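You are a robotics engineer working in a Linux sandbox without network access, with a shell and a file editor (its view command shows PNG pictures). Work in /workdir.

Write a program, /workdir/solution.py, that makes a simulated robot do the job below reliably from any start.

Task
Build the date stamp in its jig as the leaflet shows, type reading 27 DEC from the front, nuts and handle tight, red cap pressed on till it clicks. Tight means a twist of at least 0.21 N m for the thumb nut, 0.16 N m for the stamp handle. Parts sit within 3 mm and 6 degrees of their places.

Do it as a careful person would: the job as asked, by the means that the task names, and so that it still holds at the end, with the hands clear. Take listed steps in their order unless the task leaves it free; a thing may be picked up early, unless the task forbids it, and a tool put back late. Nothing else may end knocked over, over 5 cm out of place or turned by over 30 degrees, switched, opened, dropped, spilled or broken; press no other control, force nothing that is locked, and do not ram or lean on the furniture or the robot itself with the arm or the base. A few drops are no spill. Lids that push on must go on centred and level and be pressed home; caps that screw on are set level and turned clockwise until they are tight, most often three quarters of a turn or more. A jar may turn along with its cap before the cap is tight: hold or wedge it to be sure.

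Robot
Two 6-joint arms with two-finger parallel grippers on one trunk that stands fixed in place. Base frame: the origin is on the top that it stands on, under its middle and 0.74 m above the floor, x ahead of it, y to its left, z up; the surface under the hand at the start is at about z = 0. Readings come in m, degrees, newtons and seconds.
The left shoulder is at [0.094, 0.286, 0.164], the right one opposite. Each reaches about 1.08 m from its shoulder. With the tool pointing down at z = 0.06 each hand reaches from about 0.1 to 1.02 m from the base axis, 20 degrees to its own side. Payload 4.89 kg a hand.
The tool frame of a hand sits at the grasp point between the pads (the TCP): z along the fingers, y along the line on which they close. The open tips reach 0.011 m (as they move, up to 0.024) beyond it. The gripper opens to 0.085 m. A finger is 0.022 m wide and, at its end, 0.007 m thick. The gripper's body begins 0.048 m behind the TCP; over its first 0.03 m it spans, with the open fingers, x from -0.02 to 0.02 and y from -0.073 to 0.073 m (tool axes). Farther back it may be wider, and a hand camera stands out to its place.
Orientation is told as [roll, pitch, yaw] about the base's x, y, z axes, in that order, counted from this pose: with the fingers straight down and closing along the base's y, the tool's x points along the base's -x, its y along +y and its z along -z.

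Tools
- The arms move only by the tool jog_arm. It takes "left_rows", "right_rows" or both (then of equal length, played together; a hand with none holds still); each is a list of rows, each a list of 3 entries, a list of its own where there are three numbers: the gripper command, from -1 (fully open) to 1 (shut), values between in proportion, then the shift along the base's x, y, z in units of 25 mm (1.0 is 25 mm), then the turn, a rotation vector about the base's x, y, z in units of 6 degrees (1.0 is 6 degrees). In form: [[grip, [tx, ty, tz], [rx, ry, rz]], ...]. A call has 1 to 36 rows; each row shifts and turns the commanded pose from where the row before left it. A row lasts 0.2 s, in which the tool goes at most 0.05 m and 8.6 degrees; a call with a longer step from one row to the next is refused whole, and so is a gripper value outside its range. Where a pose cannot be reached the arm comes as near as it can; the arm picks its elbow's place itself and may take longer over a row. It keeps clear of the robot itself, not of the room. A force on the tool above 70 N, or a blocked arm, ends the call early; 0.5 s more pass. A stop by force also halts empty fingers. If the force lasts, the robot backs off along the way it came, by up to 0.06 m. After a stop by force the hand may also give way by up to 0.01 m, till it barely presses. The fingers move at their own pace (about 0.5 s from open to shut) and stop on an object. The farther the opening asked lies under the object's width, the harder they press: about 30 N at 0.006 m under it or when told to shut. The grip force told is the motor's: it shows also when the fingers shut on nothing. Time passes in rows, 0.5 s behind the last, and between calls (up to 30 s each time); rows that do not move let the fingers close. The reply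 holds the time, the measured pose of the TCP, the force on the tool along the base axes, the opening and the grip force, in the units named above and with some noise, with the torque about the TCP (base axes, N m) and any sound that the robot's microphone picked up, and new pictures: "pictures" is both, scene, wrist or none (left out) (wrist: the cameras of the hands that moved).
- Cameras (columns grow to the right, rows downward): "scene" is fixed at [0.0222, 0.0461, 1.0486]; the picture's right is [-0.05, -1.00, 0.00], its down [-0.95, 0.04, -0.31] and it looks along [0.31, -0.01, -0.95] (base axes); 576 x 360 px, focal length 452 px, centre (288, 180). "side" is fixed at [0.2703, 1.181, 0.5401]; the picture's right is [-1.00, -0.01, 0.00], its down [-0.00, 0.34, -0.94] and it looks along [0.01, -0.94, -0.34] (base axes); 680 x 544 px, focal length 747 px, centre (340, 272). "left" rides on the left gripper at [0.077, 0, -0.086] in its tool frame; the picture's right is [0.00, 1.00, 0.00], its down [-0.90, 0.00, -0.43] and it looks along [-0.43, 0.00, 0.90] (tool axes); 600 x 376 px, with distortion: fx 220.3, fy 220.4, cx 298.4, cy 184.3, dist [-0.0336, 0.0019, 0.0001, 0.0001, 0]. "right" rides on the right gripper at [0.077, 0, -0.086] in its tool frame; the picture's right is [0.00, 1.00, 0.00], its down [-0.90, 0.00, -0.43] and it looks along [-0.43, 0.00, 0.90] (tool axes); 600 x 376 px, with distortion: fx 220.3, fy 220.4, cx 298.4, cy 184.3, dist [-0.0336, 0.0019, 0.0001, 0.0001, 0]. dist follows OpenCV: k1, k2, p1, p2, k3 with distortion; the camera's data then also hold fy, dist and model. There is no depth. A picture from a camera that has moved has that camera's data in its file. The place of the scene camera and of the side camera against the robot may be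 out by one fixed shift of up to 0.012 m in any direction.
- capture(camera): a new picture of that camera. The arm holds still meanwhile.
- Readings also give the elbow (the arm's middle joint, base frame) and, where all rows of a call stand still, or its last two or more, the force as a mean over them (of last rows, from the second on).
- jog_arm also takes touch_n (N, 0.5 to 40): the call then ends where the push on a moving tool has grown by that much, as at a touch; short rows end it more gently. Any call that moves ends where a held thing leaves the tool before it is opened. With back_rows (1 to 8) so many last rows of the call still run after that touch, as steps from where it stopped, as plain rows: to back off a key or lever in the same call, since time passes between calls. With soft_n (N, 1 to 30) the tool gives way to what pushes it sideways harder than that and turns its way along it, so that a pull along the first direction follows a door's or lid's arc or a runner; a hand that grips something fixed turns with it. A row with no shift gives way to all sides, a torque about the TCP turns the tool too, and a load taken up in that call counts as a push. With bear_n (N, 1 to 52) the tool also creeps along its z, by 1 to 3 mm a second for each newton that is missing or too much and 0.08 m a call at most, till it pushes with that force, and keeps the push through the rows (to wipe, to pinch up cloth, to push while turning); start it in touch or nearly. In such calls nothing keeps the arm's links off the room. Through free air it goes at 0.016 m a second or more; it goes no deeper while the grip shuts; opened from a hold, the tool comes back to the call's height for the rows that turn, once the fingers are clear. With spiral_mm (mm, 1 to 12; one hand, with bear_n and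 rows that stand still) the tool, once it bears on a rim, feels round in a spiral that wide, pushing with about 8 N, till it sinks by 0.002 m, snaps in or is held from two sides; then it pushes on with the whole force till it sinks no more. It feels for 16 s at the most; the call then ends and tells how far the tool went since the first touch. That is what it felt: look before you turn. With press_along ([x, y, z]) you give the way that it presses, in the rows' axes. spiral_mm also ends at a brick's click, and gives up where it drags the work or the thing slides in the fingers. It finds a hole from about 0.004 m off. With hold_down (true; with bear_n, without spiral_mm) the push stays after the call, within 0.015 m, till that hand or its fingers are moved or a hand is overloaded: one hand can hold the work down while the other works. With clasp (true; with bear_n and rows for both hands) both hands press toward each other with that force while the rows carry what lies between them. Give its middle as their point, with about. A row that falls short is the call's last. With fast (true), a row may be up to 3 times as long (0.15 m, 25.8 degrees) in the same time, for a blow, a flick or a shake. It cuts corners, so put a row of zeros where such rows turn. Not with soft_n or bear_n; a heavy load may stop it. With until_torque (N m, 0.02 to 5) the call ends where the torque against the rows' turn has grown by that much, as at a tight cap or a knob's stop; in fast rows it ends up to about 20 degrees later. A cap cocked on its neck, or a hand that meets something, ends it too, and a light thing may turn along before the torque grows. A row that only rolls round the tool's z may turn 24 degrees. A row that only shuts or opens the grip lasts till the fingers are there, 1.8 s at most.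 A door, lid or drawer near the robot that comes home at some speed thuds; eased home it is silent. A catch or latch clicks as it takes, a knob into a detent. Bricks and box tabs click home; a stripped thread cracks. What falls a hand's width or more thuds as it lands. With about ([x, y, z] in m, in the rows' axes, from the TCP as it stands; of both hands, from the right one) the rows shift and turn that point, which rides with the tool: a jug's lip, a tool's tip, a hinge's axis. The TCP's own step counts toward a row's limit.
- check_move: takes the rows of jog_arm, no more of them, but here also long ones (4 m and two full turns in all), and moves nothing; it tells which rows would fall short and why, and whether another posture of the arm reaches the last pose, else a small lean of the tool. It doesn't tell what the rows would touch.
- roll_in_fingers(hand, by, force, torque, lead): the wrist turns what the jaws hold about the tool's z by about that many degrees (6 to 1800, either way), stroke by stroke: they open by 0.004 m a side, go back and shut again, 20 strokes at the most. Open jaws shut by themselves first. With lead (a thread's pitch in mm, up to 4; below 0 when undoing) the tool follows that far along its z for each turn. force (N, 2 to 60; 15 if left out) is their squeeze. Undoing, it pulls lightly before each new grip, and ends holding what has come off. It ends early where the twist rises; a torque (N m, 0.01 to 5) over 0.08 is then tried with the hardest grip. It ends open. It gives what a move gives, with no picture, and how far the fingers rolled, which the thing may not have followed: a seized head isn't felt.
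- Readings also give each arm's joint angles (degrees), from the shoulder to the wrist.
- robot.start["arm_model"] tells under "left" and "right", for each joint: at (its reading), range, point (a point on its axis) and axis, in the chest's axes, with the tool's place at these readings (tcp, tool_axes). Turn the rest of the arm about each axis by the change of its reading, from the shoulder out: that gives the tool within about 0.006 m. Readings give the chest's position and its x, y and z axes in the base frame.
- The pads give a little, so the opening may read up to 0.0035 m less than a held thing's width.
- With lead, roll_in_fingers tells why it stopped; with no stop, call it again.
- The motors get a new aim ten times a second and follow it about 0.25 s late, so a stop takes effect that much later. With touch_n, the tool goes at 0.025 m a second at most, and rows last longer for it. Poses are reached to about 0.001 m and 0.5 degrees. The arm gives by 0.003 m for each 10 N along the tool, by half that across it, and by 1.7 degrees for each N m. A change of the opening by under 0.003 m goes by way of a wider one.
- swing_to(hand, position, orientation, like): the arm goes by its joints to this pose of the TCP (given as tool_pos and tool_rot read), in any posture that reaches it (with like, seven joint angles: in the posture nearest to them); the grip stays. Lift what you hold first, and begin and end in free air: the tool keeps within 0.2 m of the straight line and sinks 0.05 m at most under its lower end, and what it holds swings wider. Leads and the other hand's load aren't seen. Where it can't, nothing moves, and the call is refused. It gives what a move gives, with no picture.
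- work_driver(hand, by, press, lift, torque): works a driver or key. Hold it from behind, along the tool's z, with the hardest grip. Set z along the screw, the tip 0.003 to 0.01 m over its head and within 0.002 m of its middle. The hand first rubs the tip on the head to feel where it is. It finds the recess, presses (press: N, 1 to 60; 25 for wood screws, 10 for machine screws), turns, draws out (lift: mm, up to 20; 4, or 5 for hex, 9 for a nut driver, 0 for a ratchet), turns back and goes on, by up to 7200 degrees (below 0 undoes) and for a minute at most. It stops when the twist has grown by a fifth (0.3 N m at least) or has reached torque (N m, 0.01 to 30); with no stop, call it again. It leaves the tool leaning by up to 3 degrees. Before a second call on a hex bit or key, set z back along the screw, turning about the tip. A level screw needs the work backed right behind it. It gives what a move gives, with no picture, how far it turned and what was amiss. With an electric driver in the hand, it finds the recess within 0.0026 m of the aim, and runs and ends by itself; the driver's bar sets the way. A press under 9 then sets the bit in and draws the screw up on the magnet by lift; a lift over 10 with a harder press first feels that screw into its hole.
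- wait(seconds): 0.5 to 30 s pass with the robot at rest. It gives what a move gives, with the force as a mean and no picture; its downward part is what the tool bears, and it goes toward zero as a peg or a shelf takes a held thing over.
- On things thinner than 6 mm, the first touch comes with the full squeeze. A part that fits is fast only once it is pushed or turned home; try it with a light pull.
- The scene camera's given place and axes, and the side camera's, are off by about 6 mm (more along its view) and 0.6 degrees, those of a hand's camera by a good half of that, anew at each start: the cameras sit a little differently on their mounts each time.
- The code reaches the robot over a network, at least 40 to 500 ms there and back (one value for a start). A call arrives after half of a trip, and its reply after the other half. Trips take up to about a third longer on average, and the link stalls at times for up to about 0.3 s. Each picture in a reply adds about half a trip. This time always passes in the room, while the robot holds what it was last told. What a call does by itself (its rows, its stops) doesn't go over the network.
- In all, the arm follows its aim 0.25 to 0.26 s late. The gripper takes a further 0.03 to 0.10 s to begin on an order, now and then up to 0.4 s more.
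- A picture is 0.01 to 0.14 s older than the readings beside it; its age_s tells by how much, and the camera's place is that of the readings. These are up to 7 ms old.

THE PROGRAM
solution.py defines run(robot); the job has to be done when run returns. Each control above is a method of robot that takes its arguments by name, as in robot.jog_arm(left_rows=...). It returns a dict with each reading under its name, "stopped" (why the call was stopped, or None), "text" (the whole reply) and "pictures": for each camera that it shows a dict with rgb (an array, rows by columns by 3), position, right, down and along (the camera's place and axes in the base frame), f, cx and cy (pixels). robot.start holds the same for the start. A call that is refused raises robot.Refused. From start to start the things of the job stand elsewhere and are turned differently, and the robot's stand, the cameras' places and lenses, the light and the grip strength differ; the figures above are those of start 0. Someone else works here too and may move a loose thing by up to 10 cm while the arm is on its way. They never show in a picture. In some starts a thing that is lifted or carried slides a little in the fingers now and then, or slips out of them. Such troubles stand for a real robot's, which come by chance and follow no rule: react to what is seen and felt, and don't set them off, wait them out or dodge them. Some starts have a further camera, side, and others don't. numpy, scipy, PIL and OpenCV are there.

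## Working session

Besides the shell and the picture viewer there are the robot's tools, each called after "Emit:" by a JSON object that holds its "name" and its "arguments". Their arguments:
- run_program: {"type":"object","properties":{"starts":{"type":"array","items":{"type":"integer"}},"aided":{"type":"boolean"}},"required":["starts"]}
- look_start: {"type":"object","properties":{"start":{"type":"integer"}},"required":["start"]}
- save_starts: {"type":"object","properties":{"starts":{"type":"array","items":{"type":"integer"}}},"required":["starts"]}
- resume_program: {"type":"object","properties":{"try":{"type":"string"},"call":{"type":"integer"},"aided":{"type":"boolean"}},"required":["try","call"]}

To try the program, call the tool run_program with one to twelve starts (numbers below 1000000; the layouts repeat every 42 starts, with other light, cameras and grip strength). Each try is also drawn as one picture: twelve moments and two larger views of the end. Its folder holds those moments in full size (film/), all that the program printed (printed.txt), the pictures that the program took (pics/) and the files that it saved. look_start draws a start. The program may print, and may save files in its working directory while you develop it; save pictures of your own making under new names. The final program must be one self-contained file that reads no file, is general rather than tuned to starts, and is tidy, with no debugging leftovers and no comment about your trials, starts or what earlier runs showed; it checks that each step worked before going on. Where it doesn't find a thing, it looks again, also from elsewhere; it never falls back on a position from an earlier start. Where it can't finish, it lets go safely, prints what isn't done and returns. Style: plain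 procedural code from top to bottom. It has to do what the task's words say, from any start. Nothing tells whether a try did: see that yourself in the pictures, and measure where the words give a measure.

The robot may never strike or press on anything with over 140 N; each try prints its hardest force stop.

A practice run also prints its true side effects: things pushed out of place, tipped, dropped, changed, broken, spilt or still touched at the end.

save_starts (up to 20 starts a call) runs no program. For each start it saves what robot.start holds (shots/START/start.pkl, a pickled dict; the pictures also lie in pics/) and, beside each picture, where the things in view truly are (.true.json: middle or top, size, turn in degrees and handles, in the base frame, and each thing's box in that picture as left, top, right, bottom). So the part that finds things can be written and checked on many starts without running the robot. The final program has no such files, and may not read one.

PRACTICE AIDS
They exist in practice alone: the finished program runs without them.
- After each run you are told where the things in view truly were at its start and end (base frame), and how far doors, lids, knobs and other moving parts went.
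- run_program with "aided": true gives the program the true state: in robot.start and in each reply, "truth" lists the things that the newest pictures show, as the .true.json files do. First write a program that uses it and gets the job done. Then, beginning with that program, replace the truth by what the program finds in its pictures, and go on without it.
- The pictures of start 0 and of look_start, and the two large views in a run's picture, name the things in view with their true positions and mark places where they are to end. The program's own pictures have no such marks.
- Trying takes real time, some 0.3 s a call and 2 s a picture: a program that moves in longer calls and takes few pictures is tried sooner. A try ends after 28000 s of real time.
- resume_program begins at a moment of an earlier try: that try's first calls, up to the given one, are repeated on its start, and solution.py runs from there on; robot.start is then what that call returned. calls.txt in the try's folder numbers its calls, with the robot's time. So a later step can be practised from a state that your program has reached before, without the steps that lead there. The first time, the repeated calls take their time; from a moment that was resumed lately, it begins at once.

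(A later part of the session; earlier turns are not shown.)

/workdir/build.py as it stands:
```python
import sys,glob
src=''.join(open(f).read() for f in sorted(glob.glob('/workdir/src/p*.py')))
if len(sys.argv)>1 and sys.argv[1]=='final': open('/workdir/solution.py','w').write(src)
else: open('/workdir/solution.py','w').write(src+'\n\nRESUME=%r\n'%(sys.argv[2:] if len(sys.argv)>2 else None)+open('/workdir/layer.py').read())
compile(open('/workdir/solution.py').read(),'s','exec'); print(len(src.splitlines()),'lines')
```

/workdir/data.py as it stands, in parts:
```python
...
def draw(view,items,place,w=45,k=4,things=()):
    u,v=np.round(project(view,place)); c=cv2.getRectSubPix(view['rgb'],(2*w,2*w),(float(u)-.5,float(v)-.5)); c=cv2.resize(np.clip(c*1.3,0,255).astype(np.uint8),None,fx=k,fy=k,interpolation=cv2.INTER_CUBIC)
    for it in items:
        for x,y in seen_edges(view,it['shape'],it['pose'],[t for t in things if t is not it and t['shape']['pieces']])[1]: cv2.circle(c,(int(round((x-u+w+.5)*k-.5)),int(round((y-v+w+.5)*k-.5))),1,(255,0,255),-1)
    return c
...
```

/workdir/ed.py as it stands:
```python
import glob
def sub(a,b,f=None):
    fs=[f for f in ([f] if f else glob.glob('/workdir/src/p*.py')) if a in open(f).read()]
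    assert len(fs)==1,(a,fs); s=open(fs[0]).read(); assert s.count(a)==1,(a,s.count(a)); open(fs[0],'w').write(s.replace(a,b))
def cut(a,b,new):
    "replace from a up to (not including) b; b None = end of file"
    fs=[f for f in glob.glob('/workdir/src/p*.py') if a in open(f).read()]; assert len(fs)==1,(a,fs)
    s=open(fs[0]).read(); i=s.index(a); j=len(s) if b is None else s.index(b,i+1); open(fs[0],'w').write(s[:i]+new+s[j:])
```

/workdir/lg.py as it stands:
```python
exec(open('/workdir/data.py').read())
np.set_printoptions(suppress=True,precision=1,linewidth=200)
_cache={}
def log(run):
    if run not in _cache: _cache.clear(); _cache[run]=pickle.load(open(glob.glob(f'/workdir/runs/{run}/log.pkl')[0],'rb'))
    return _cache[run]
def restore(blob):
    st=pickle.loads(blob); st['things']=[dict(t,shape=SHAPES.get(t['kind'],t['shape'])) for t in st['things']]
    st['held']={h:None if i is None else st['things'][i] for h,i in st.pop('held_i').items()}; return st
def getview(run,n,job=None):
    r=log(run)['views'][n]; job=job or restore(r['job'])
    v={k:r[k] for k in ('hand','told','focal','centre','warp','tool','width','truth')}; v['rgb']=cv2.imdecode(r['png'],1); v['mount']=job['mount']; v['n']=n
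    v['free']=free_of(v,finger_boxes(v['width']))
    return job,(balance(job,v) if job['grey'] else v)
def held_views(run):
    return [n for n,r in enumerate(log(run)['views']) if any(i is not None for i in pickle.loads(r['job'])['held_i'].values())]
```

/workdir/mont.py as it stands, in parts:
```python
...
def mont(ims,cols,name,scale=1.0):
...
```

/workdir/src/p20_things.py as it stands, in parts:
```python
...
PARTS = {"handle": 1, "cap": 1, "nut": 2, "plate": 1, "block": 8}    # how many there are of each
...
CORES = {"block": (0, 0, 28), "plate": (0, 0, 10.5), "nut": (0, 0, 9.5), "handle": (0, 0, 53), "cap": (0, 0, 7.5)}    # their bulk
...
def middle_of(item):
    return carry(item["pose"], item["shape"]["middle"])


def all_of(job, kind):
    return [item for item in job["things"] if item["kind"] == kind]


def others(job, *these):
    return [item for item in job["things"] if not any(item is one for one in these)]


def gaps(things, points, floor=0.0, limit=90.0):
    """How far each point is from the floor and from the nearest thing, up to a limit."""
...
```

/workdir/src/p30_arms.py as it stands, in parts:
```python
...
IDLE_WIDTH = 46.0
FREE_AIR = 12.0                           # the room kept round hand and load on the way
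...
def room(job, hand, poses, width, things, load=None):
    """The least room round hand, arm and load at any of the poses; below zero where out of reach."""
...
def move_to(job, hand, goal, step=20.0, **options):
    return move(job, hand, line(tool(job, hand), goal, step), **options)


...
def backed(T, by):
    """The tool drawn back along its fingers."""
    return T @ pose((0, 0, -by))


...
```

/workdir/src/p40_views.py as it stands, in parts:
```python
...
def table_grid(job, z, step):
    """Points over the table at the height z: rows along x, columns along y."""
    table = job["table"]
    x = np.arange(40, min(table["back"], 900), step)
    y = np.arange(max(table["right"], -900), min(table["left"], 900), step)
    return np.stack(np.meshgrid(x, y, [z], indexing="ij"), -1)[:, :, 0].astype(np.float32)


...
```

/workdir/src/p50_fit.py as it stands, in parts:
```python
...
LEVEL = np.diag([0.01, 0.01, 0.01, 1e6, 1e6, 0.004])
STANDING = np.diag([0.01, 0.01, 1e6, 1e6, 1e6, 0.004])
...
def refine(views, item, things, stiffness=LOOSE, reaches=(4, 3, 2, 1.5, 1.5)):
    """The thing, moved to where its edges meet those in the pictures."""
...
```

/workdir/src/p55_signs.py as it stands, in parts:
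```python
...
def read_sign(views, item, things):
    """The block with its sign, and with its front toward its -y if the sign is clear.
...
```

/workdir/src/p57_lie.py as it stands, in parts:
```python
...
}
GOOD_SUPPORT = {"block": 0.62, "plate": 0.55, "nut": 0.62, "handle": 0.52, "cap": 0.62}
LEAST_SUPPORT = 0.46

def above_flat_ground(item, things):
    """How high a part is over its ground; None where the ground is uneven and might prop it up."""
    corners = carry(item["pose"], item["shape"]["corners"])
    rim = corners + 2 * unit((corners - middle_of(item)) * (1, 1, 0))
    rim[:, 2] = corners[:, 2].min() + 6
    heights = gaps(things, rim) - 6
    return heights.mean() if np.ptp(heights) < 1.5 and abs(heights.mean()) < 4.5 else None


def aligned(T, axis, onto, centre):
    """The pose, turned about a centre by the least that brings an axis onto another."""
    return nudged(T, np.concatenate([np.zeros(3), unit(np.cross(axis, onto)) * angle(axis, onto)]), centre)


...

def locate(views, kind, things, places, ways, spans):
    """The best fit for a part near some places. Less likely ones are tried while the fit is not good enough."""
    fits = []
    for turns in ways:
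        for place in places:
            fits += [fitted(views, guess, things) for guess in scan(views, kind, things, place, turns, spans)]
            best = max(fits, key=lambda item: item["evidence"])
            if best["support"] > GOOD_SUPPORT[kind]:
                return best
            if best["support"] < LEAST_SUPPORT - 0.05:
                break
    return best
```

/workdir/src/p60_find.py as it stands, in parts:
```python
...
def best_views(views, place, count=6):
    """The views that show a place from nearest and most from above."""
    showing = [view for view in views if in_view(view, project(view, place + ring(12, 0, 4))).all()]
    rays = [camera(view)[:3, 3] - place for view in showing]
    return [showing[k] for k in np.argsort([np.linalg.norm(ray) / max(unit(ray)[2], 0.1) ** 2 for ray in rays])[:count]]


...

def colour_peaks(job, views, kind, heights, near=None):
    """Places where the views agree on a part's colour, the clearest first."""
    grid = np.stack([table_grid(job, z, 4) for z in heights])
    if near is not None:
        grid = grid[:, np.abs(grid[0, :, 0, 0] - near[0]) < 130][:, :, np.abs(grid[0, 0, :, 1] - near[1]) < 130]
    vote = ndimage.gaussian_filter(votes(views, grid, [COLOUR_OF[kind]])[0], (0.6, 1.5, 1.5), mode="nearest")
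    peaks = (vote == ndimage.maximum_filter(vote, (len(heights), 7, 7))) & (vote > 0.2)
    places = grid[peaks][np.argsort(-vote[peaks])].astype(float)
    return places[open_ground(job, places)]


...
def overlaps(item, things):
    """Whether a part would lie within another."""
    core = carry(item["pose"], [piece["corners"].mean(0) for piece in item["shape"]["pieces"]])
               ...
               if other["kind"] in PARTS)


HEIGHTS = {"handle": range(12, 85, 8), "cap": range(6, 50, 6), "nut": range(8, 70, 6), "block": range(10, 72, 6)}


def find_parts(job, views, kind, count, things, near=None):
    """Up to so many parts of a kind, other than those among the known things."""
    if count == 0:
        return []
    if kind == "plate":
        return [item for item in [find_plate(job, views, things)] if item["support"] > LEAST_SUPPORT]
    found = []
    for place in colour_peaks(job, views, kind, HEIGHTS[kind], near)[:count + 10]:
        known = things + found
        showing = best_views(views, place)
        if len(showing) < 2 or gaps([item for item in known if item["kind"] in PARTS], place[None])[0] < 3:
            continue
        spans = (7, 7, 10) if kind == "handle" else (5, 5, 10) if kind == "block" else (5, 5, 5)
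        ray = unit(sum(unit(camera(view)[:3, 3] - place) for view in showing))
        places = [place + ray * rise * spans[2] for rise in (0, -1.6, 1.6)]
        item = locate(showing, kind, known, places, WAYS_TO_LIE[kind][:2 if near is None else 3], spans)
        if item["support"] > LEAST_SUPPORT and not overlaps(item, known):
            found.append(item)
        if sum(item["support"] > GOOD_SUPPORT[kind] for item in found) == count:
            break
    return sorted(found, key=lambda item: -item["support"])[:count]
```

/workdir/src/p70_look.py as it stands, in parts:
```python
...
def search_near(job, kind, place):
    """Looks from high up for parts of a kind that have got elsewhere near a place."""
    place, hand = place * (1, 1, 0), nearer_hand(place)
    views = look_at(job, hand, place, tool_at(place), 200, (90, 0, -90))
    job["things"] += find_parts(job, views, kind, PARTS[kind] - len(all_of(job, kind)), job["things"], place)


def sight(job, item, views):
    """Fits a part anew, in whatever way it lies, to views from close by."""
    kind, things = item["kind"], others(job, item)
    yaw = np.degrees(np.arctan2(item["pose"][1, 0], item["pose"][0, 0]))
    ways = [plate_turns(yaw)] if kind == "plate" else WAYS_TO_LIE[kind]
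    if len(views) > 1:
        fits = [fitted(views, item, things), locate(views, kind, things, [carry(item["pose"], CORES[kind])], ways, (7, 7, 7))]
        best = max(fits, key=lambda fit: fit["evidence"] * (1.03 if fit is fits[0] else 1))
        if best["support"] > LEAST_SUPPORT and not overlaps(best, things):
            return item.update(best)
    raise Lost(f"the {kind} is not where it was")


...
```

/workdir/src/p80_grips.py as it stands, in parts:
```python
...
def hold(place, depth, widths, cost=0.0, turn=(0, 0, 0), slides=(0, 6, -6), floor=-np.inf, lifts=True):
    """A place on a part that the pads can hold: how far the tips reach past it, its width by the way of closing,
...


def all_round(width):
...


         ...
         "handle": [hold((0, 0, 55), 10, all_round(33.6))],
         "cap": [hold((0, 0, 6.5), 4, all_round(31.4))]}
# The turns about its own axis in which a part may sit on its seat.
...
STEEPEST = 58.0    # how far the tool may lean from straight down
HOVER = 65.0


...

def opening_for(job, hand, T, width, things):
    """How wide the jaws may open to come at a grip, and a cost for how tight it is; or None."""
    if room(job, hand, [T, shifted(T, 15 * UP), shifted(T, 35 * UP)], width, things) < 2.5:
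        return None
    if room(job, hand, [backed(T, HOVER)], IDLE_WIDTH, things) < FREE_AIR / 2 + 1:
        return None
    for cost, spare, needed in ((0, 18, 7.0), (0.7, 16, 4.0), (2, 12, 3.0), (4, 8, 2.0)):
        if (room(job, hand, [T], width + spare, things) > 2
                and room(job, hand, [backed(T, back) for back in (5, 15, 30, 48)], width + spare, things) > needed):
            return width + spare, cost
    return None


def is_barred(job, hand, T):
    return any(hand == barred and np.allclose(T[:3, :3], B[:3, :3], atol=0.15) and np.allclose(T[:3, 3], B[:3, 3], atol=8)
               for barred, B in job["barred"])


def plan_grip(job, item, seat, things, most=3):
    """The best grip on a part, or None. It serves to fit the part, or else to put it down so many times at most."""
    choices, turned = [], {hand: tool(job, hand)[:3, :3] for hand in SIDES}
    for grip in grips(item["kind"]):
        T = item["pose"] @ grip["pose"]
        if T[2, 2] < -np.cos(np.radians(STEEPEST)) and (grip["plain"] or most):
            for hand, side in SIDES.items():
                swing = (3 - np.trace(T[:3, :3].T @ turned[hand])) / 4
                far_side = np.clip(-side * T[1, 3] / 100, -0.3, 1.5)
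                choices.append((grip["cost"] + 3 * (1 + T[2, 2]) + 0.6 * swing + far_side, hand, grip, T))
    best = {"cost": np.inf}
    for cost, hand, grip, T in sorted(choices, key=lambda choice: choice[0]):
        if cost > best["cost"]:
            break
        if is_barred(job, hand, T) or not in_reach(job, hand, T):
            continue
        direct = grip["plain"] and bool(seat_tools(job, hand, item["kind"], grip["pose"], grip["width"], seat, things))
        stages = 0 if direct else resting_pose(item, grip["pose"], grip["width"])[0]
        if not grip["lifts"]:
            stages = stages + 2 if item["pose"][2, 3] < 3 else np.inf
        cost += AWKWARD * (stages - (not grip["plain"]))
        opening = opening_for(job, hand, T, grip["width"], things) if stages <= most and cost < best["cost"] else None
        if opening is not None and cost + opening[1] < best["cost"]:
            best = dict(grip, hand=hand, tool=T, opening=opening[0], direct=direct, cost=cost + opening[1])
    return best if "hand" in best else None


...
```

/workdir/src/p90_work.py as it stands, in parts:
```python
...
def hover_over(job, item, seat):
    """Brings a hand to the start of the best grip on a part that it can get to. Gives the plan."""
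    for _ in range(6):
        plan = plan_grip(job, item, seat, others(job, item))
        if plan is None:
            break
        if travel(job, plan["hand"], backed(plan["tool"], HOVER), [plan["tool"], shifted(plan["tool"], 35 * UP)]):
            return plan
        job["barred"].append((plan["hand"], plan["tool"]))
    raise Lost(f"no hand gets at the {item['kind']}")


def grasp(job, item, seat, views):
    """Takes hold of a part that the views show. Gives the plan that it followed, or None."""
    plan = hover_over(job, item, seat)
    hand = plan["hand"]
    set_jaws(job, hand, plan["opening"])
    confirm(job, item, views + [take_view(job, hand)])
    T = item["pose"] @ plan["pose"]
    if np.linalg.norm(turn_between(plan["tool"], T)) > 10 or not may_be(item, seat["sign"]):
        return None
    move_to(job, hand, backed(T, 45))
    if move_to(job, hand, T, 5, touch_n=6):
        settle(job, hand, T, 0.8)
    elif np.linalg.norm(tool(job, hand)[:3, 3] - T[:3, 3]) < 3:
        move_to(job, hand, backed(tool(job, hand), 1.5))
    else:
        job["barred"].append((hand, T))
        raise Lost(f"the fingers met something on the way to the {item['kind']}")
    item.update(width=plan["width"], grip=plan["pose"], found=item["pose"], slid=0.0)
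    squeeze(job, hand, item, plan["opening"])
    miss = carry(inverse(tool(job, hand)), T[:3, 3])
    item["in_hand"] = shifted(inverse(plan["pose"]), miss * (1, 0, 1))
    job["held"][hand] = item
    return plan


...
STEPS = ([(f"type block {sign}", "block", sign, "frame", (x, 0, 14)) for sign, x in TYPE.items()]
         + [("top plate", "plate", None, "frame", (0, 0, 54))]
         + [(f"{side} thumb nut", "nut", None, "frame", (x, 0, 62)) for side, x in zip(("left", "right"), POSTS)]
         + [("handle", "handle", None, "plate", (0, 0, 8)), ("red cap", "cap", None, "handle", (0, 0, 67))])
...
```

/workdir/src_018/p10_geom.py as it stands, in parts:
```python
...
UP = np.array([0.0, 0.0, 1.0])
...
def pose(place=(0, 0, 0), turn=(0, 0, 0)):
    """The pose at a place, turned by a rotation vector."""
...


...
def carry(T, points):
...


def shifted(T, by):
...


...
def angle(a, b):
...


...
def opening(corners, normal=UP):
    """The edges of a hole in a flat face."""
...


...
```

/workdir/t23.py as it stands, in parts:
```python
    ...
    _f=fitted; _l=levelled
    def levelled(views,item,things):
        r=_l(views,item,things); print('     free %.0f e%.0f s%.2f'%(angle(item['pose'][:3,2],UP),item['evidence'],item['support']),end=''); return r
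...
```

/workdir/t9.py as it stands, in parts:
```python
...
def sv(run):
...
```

View /workdir/v/a.png

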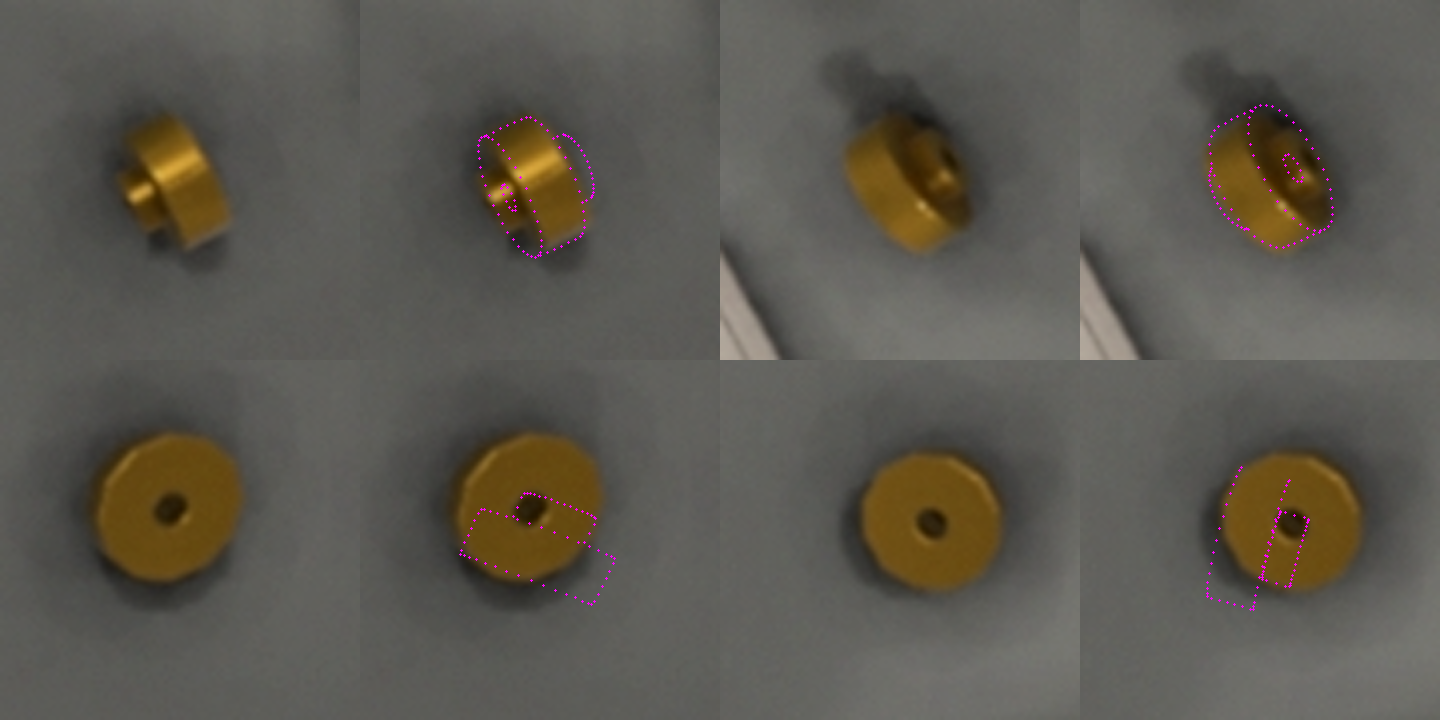

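```bash
cd /workdir && cp -r src src_019 && cat > e1.py <<'EOF'
from ed import *
cut('GOOD_SUPPORT = {','def above_flat_ground','''# The support at which a fit needs no rival, and the least that a fit may have from close by and from afar.
GOOD_SUPPORT = {"block": 0.62, "plate": 0.65, "nut": 0.66, "handle": 0.57, "cap": 0.66}
FAIR_SUPPORT = {"block": 0.5, "plate": 0.54, "nut": 0.57, "handle": 0.47, "cap": 0.57}
LEAST_SUPPORT = 0.46


''')
cut('def levelled(views','def locate(','''def doubted(item, things):
    """The fit, counting for less if it floats or is sunk."""
    points = carry(item["pose"], item["shape"]["points"])
    in_pocket = item["kind"] == "block" and item["pose"][2, 2] > 0.7
    sunk = -gaps([other for other in things if other["shape"]["pieces"] and not in_pocket], points).min()
    doubt = 0.08 * sum([gaps(things, points).min() > 3, sunk > 3.5, sunk > 7])
    return dict(item, support=item["support"] - doubt, evidence=item["evidence"] - doubt * item["length"])


def levelled(views, item, things):
    """The part set square to the table, if it must be so or if the pictures allow it as well as its tilt."""
    axes = item["pose"][:3, :3].T if item["kind"] == "block" else item["pose"][:3, 2:3].T
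    axis = max(np.vstack([axes, -axes]), key=lambda a: a[2])
    if angle(axis, UP) > (60 if item["kind"] in ("block", "cap") else 30):
        return item
    if item["kind"] == "plate" and abs(item["pose"][2, 0]) > np.sin(np.radians(3)):
        return item
    level = refine(views, dict(item, pose=aligned(item["pose"], axis, UP, middle_of(item))), things, LEVEL, (4, 3, 2, 1.5))
    height = above_flat_ground(level, things)
    if height is not None:
        return refine(views, dict(level, pose=shifted(level["pose"], -height * UP)), things, STANDING, (2, 1.5))
    if item["kind"] == "cap" and gaps(things, carry(level["pose"], [(0, 0, 0), (0, 0, 15)])).min() > 2:
        return item
    return level if level["evidence"] > 0.9 * item["evidence"] else item


def fitted(views, guess, things):
    """The part as the pictures show it, starting from a guess."""
    item = doubted(levelled(views, refine(views, guess, things), things), things)
    return read_sign(views, item, things) if item["kind"] == "block" else item


def turned_over(item):
    core = np.array(CORES[item["kind"]])
    return dict(item, pose=item["pose"] @ pose(core, (180, 0, 0)) @ pose(-core))


''')
sub('''            best = max(fits, key=lambda item: item["evidence"])
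''','''            fits += [fitted(views, turned_over(fit), things) for fit in fits[-2:] if kind == "nut" and abs(fit["pose"][2, 2]) < 0.6]
            best = max(fits, key=lambda item: item["evidence"])
''')
sub('''        if best["support"] > LEAST_SUPPORT and not overlaps(best, things):
''','''        if best["support"] < GOOD_SUPPORT[kind] and kind != "plate":
            near = [fit for fit in find_parts(job, views, kind, 1, things, middle_of(item), 30)]
            best = max([best] + near, key=lambda fit: fit["evidence"])
        if best["support"] > FAIR_SUPPORT[kind] and not overlaps(best, things):
'''.replace('[fit for fit in find_parts(job, views, kind, 1, things, middle_of(item), 30)]','find_parts(job, views, kind, 1, things, middle_of(item), 30)'))
sub('def colour_peaks(job, views, kind, heights, near=None):','def colour_peaks(job, views, kind, near, within):')
sub('''    grid = np.stack([table_grid(job, z, 4) for z in heights])
    if near is not None:
        grid = grid[:, np.abs(grid[0, :, 0, 0] - near[0]) < 130][:, :, np.abs(grid[0, 0, :, 1] - near[1]) < 130]
''','''    grid = np.stack([table_grid(job, z, 4) for z in HEIGHTS[kind]])
    grid = grid[:, np.abs(grid[0, :, 0, 0] - near[0]) < within][:, :, np.abs(grid[0, 0, :, 1] - near[1]) < within]
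    if not grid.size:
        return []
''')
sub('(len(heights), 7, 7)','(len(grid), 7, 7)')
sub('''HEIGHTS = {"handle": range(12, 85, 8), "cap": range(6, 50, 6), "nut": range(8, 70, 6), "block": range(10, 72, 6)}


''','')
sub('''def colour_peaks(job''','''HEIGHTS = {"handle": range(12, 125, 8), "cap": range(6, 80, 6), "nut": range(8, 90, 6), "block": range(10, 72, 6)}


def colour_peaks(job''')
sub('def find_parts(job, views, kind, count, things, near=None):','def find_parts(job, views, kind, count, things, near=(0, 0), within=np.inf):')
sub('colour_peaks(job, views, kind, HEIGHTS[kind], near)','colour_peaks(job, views, kind, near, within)')
sub('[:2 if near is None else 3]','[:3 if within < np.inf else 2]')
sub('''PARTS[kind] - len(all_of(job, kind)), job["things"], place)''','''PARTS[kind] - len(all_of(job, kind)), job["things"], place, 130)''')
# cramped grips
sub('''"cap": [hold((0, 0, 6.5), 4, all_round(31.4))]}''','''"cap": [hold((0, 0, 6.5), 4, all_round(31.4), slides=(0, 6, -6, 10, -10))]}''')
sub('''HOVER = 65.0
''','')
cut('def opening_for(','def is_barred','''def approach_for(job, hand, T, width, things):
    """From how far back and how wide open the jaws may come at a grip, and a cost for how tight it is; or None."""
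    if room(job, hand, [T, shifted(T, 15 * UP), shifted(T, 35 * UP)], width, things) < 2.5:
        return None
    hover = next((back for back in (65, 45, 30) if room(job, hand, [backed(T, back)], IDLE_WIDTH, things) > FREE_AIR / 2 + 1), 0)
    way_in = [backed(T, back) for back in (5, 15, 30, 48) if back <= hover]
    for cost, spare, needed in ((0, 18, 7.0), (0.7, 16, 4.0), (2, 12, 3.0), (4, 8, 2.0)) if hover else ():
        if room(job, hand, [T], width + spare, things) > 2 and room(job, hand, way_in, width + spare, things) > needed:
            return {"hover": hover, "opening": width + spare, "cost": cost + (65 - hover) / 5}
    return None


''')
sub('''        opening = opening_for(job, hand, T, grip["width"], things) if stages <= most and cost < best["cost"] else None
        if opening is not None and cost + opening[1] < best["cost"]:
            best = dict(grip, hand=hand, tool=T, opening=opening[0], direct=direct, cost=cost + opening[1])
''','''        approach = approach_for(job, hand, T, grip["width"], things) if stages <= most and cost < best["cost"] else None
        if approach is not None and cost + approach["cost"] < best["cost"]:
            best = dict(grip | approach, hand=hand, tool=T, direct=direct, cost=cost + approach["cost"])
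''')
sub('backed(plan["tool"], HOVER)','backed(plan["tool"], plan["hover"])')
sub('''    move_to(job, hand, backed(T, 45))
''','''    move_to(job, hand, backed(T, min(plan["hover"], 45)))
''')
EOF
python3 e1.py && grep -n HOVER src/*.py; cat dev.py | head -20; python3 t22.py nut,cap,handle,plate 017 018 019
```

```text
# loads the source parts into one namespace for offline work
import sys; sys.path.insert(0,"/workdir")
import glob as _g
for _f in sorted(_g.glob('/workdir/src/p*.py')): exec(compile(open(_f).read(),_f,'exec'))
import pickle, time
from mont import mont
019_start50 133 134 plate LOST
019_start70 231 232 cap None [ 1.7 -1.4  3. ] 61/20 s0.80
218 2 {'plate': [0.642, 0.674, 0.75], 'nut': [0.667, 0.711, 0.743], 'handle': [0.499, 0.503, 0.606], 'cap': [0.669, 0.769, 0.829]} 113s
```

```bash
cd /workdir && sed -i 's/"cap": range(6, 80, 6)/"cap": range(6, 145, 6)/' src/p60_find.py && cat > t21.py <<'EOF'
exec(open('/workdir/lg.py').read())
run='019_start70'
for b in (198,203,215,220):
    job,v=getview(run,b); V=[getview(run,n,job)[1] for n in (b-1,b)]; it=all_of(job,'cap')[0]; sight(job,it,V)
    seat=dict(zip(("name", "kind", "sign", "on", "place"), STEPS[-1])); seat['base']=all_of(job,'handle')[0]
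    t0=time.time(); r=plan_grip(job,it,seat,others(job,it))
    print(middle_of(it),angle(it['pose'][:3,2],UP),r and {k:r[k] for k in('hand','hover','opening','cost','direct')},r and (angle(r['tool'][:3,2],-UP),r['pose'][:3,3]),time.time()-t0)
EOF
python3 t21.py; (python3 t9.py 018_start44 018_start46 018_start62 018_start75 019_start5 > v/o1.txt &  python3 t9.py 019_start69 019_start7 019_start8 > v/o2.txt; wait); cat v/o1.txt v/o2.txt
```

```text
[ 170.7 -460.1   12.4] 21.557693713662488 None None 1.6365461349487305
[ 170.6 -459.7   12.5] 19.899714286095396 {'hand': 'right', 'hover': 30, 'opening': 47.4, 'cost': np.float64(19.17345363908262), 'direct': False} (np.float64(43.499390635181086), array([-2. ,  3.4, 29.5])) 0.6697943210601807
[ 170.3 -460.    13.5] 19.473512421516812 {'hand': 'right', 'hover': 45, 'opening': 39.4, 'cost': np.float64(20.663717699681023), 'direct': False} (np.float64(49.0753080182439), array([12.,  0., 27.])) 0.64585280418396
[ 170.8 -459.9   12.1] 20.660613209362005 {'hand': 'right', 'hover': 30, 'opening': 47.4, 'cost': np.float64(19.985977790934), 'direct': False} (np.float64(44.34957417536941), array([ 0.9,  4.9, 31. ])) 0.6911454200744629
018_start44 han(1/1 2s).61 cap(1/1 2s).81 nut(2/2 1s).75.71 pla(1/1 3s).71 blo(8/8 7s) 5.80 D.78 N.78 1.76 E.75 2.68 C.66 7.64
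018_start46 han(1/1 2s).63 cap(1/1 2s).78 nut(2/2 2s).77.76 pla(1/1 3s).73 blo(8/8 6s) 5.80 N.78 D.77 E.76 1.73 7.73 2.69 C.65
018_start62 han(1/1 2s).62 cap(1/1 2s).91 nut(2/2 2s).85.73[[0. 2. 0.] 0/11] pla(1/1 3s).65 blo(8/8 5s) 5.85 E.84 D.82 N.82 1.76 C.75 2.72 7.72
018_start75 han(1/1 2s).60 cap(1/1 3s).86 nut(2/2 2s).82.82 pla(1/1 3s).70 blo(8/8 9s) 1.83 E.82 5.80 C.80 D.80 N.76 7.74 2.60
019_start50 han(1/1 2s).63 cap(1/1 3s).89 nut(2/2 2s).85.80 pla(1/1 3s).81 blo(8/8 8s) E.87 1.86 5.84 D.80 N.79 C.78 2.70 7.69
019_start69 han(1/1 2s).61 cap(1/1 3s).88 nut(2/2 2s).83.76 pla(1/1 17s).64 blo(8/8 6s) 5.83 D.79 N.79 E.77 1.74 2.69 C.68 7.64
019_start70 han(1/1 1s).60 cap(1/1 2s).79 nut(2/2 2s).80.73 pla(1/1 11s).62 blo(8/8 6s) D.83 5.82 E.80 N.79 7.76 2.75 1.74 C.68
019_start71 han(1/1 2s).59 cap(1/1 2s).85 nut(2/2 2s).81.79 pla(1/1 3s).80 blo(8/8 5s) 1.84 D.83 E.83 N.82 C.80 5.79 2.68 7.63
019_start77 han(1/1 2s).66 cap(1/1 2s).85[[-0. -1. -1.] 25/19] nut(2/2 2s).78.77 pla(1/1 13s).53 blo(8/8 8s) 1.84 E.83 C.82 N.80 D.77 5.75 7.68 E!.64
019_start79 han(1/1 2s).63 cap(1/1 3s).79 nut(2/2 2s).83.79 pla(1/1 3s).65 blo(8/8 6s) 5.84 N.81 D.81 E.78 1.77 2.76 C.72 7.63
019_start80 han(1/1 1s).64 cap(1/1 2s).76 nut(2/2 1s).76.76 pla(1/1 2s).75 blo(8/8 7s) 5.81 E.79 N.79 D.78 1.77 7.70 2.68 C.66
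```

```bash
cd /workdir && cat > t24.py <<'EOF'
exec(open('/workdir/t9.py').read().split("if __name__")[0])
job,V,truth=sv('019_start77')
for kind,n in PARTS.items():
    F=find_parts(job,V,kind,n,job['things']); job['things']+=F
it=F[-1]; print(middle_of(it),angle(it['pose'][:3,2],UP),it['match'],cmp(it,truth))
P=all_of(job,'plate')[0]; print(middle_of(P),cmp(P,truth))
W=best_views(V,middle_of(it),4); mont([draw(v,[it],middle_of(it),30,6) for v in W]+[draw(v,[P],middle_of(P),90,2) for v in best_views(V,middle_of(P),4)],4,'a.png')
EOF
python3 t24.py
```

```text
[465.3 154.2  10. ] 90.00000684505306 0.30616545117481603 ({'name': 'type block two', 'centre': [0.465, 0.154, 0.01], 'size': [0.02, 0.024, 0.04], 'yaw': -159.0, 'tilt': 90, 'foot_top_z': [0.0, 0.02]}, array([0.3, 0.2, 0. ]))
[ 487.7 -174.3   10.5] ({'name': 'stamp top plate', 'centre': [0.488, -0.174, 0.011], 'size': [0.19, 0.028, 0.021], 'yaw': 73.0, 'tilt': 0, 'foot_top_z': [0.0, 0.021]}, array([-0.3, -0.3, -0.5]))
```

View /workdir/v/a.png

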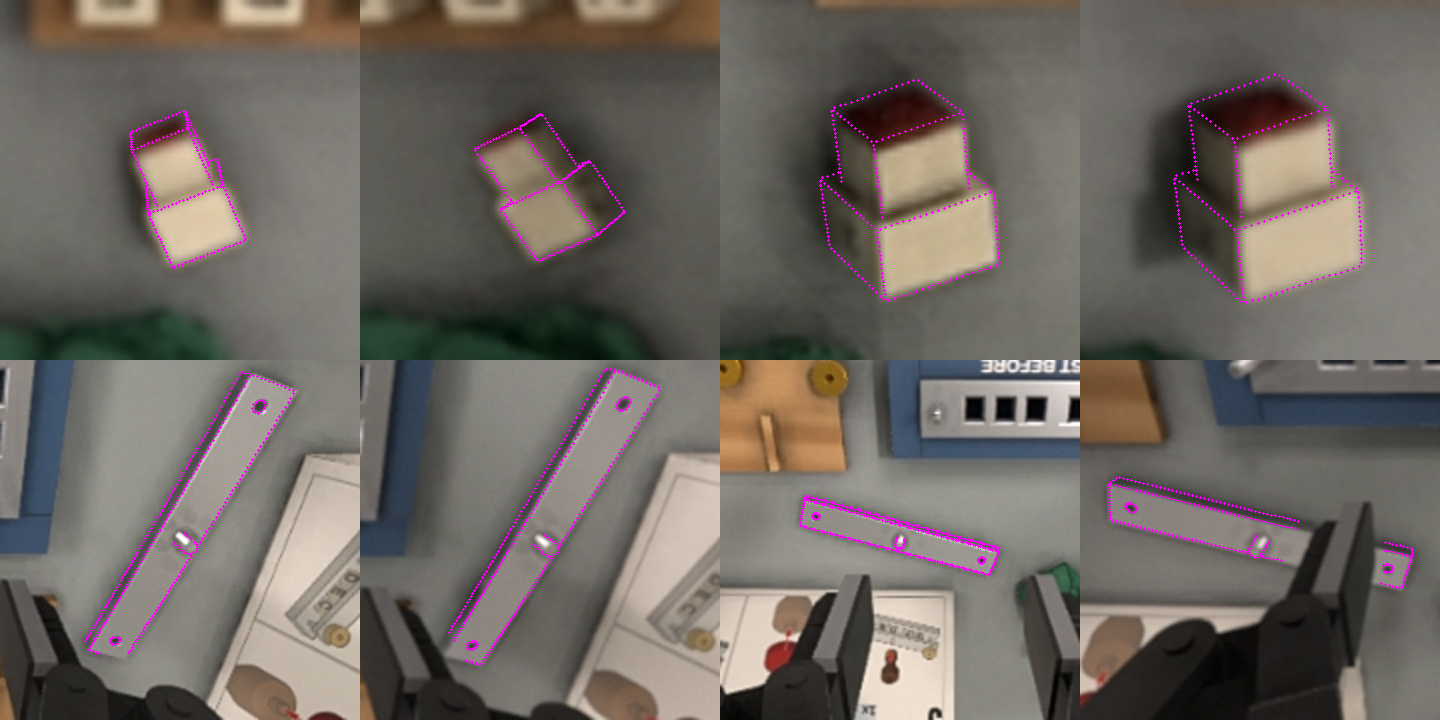

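```bash
cd /workdir && python3 build.py
```

```text
1848 lines
```

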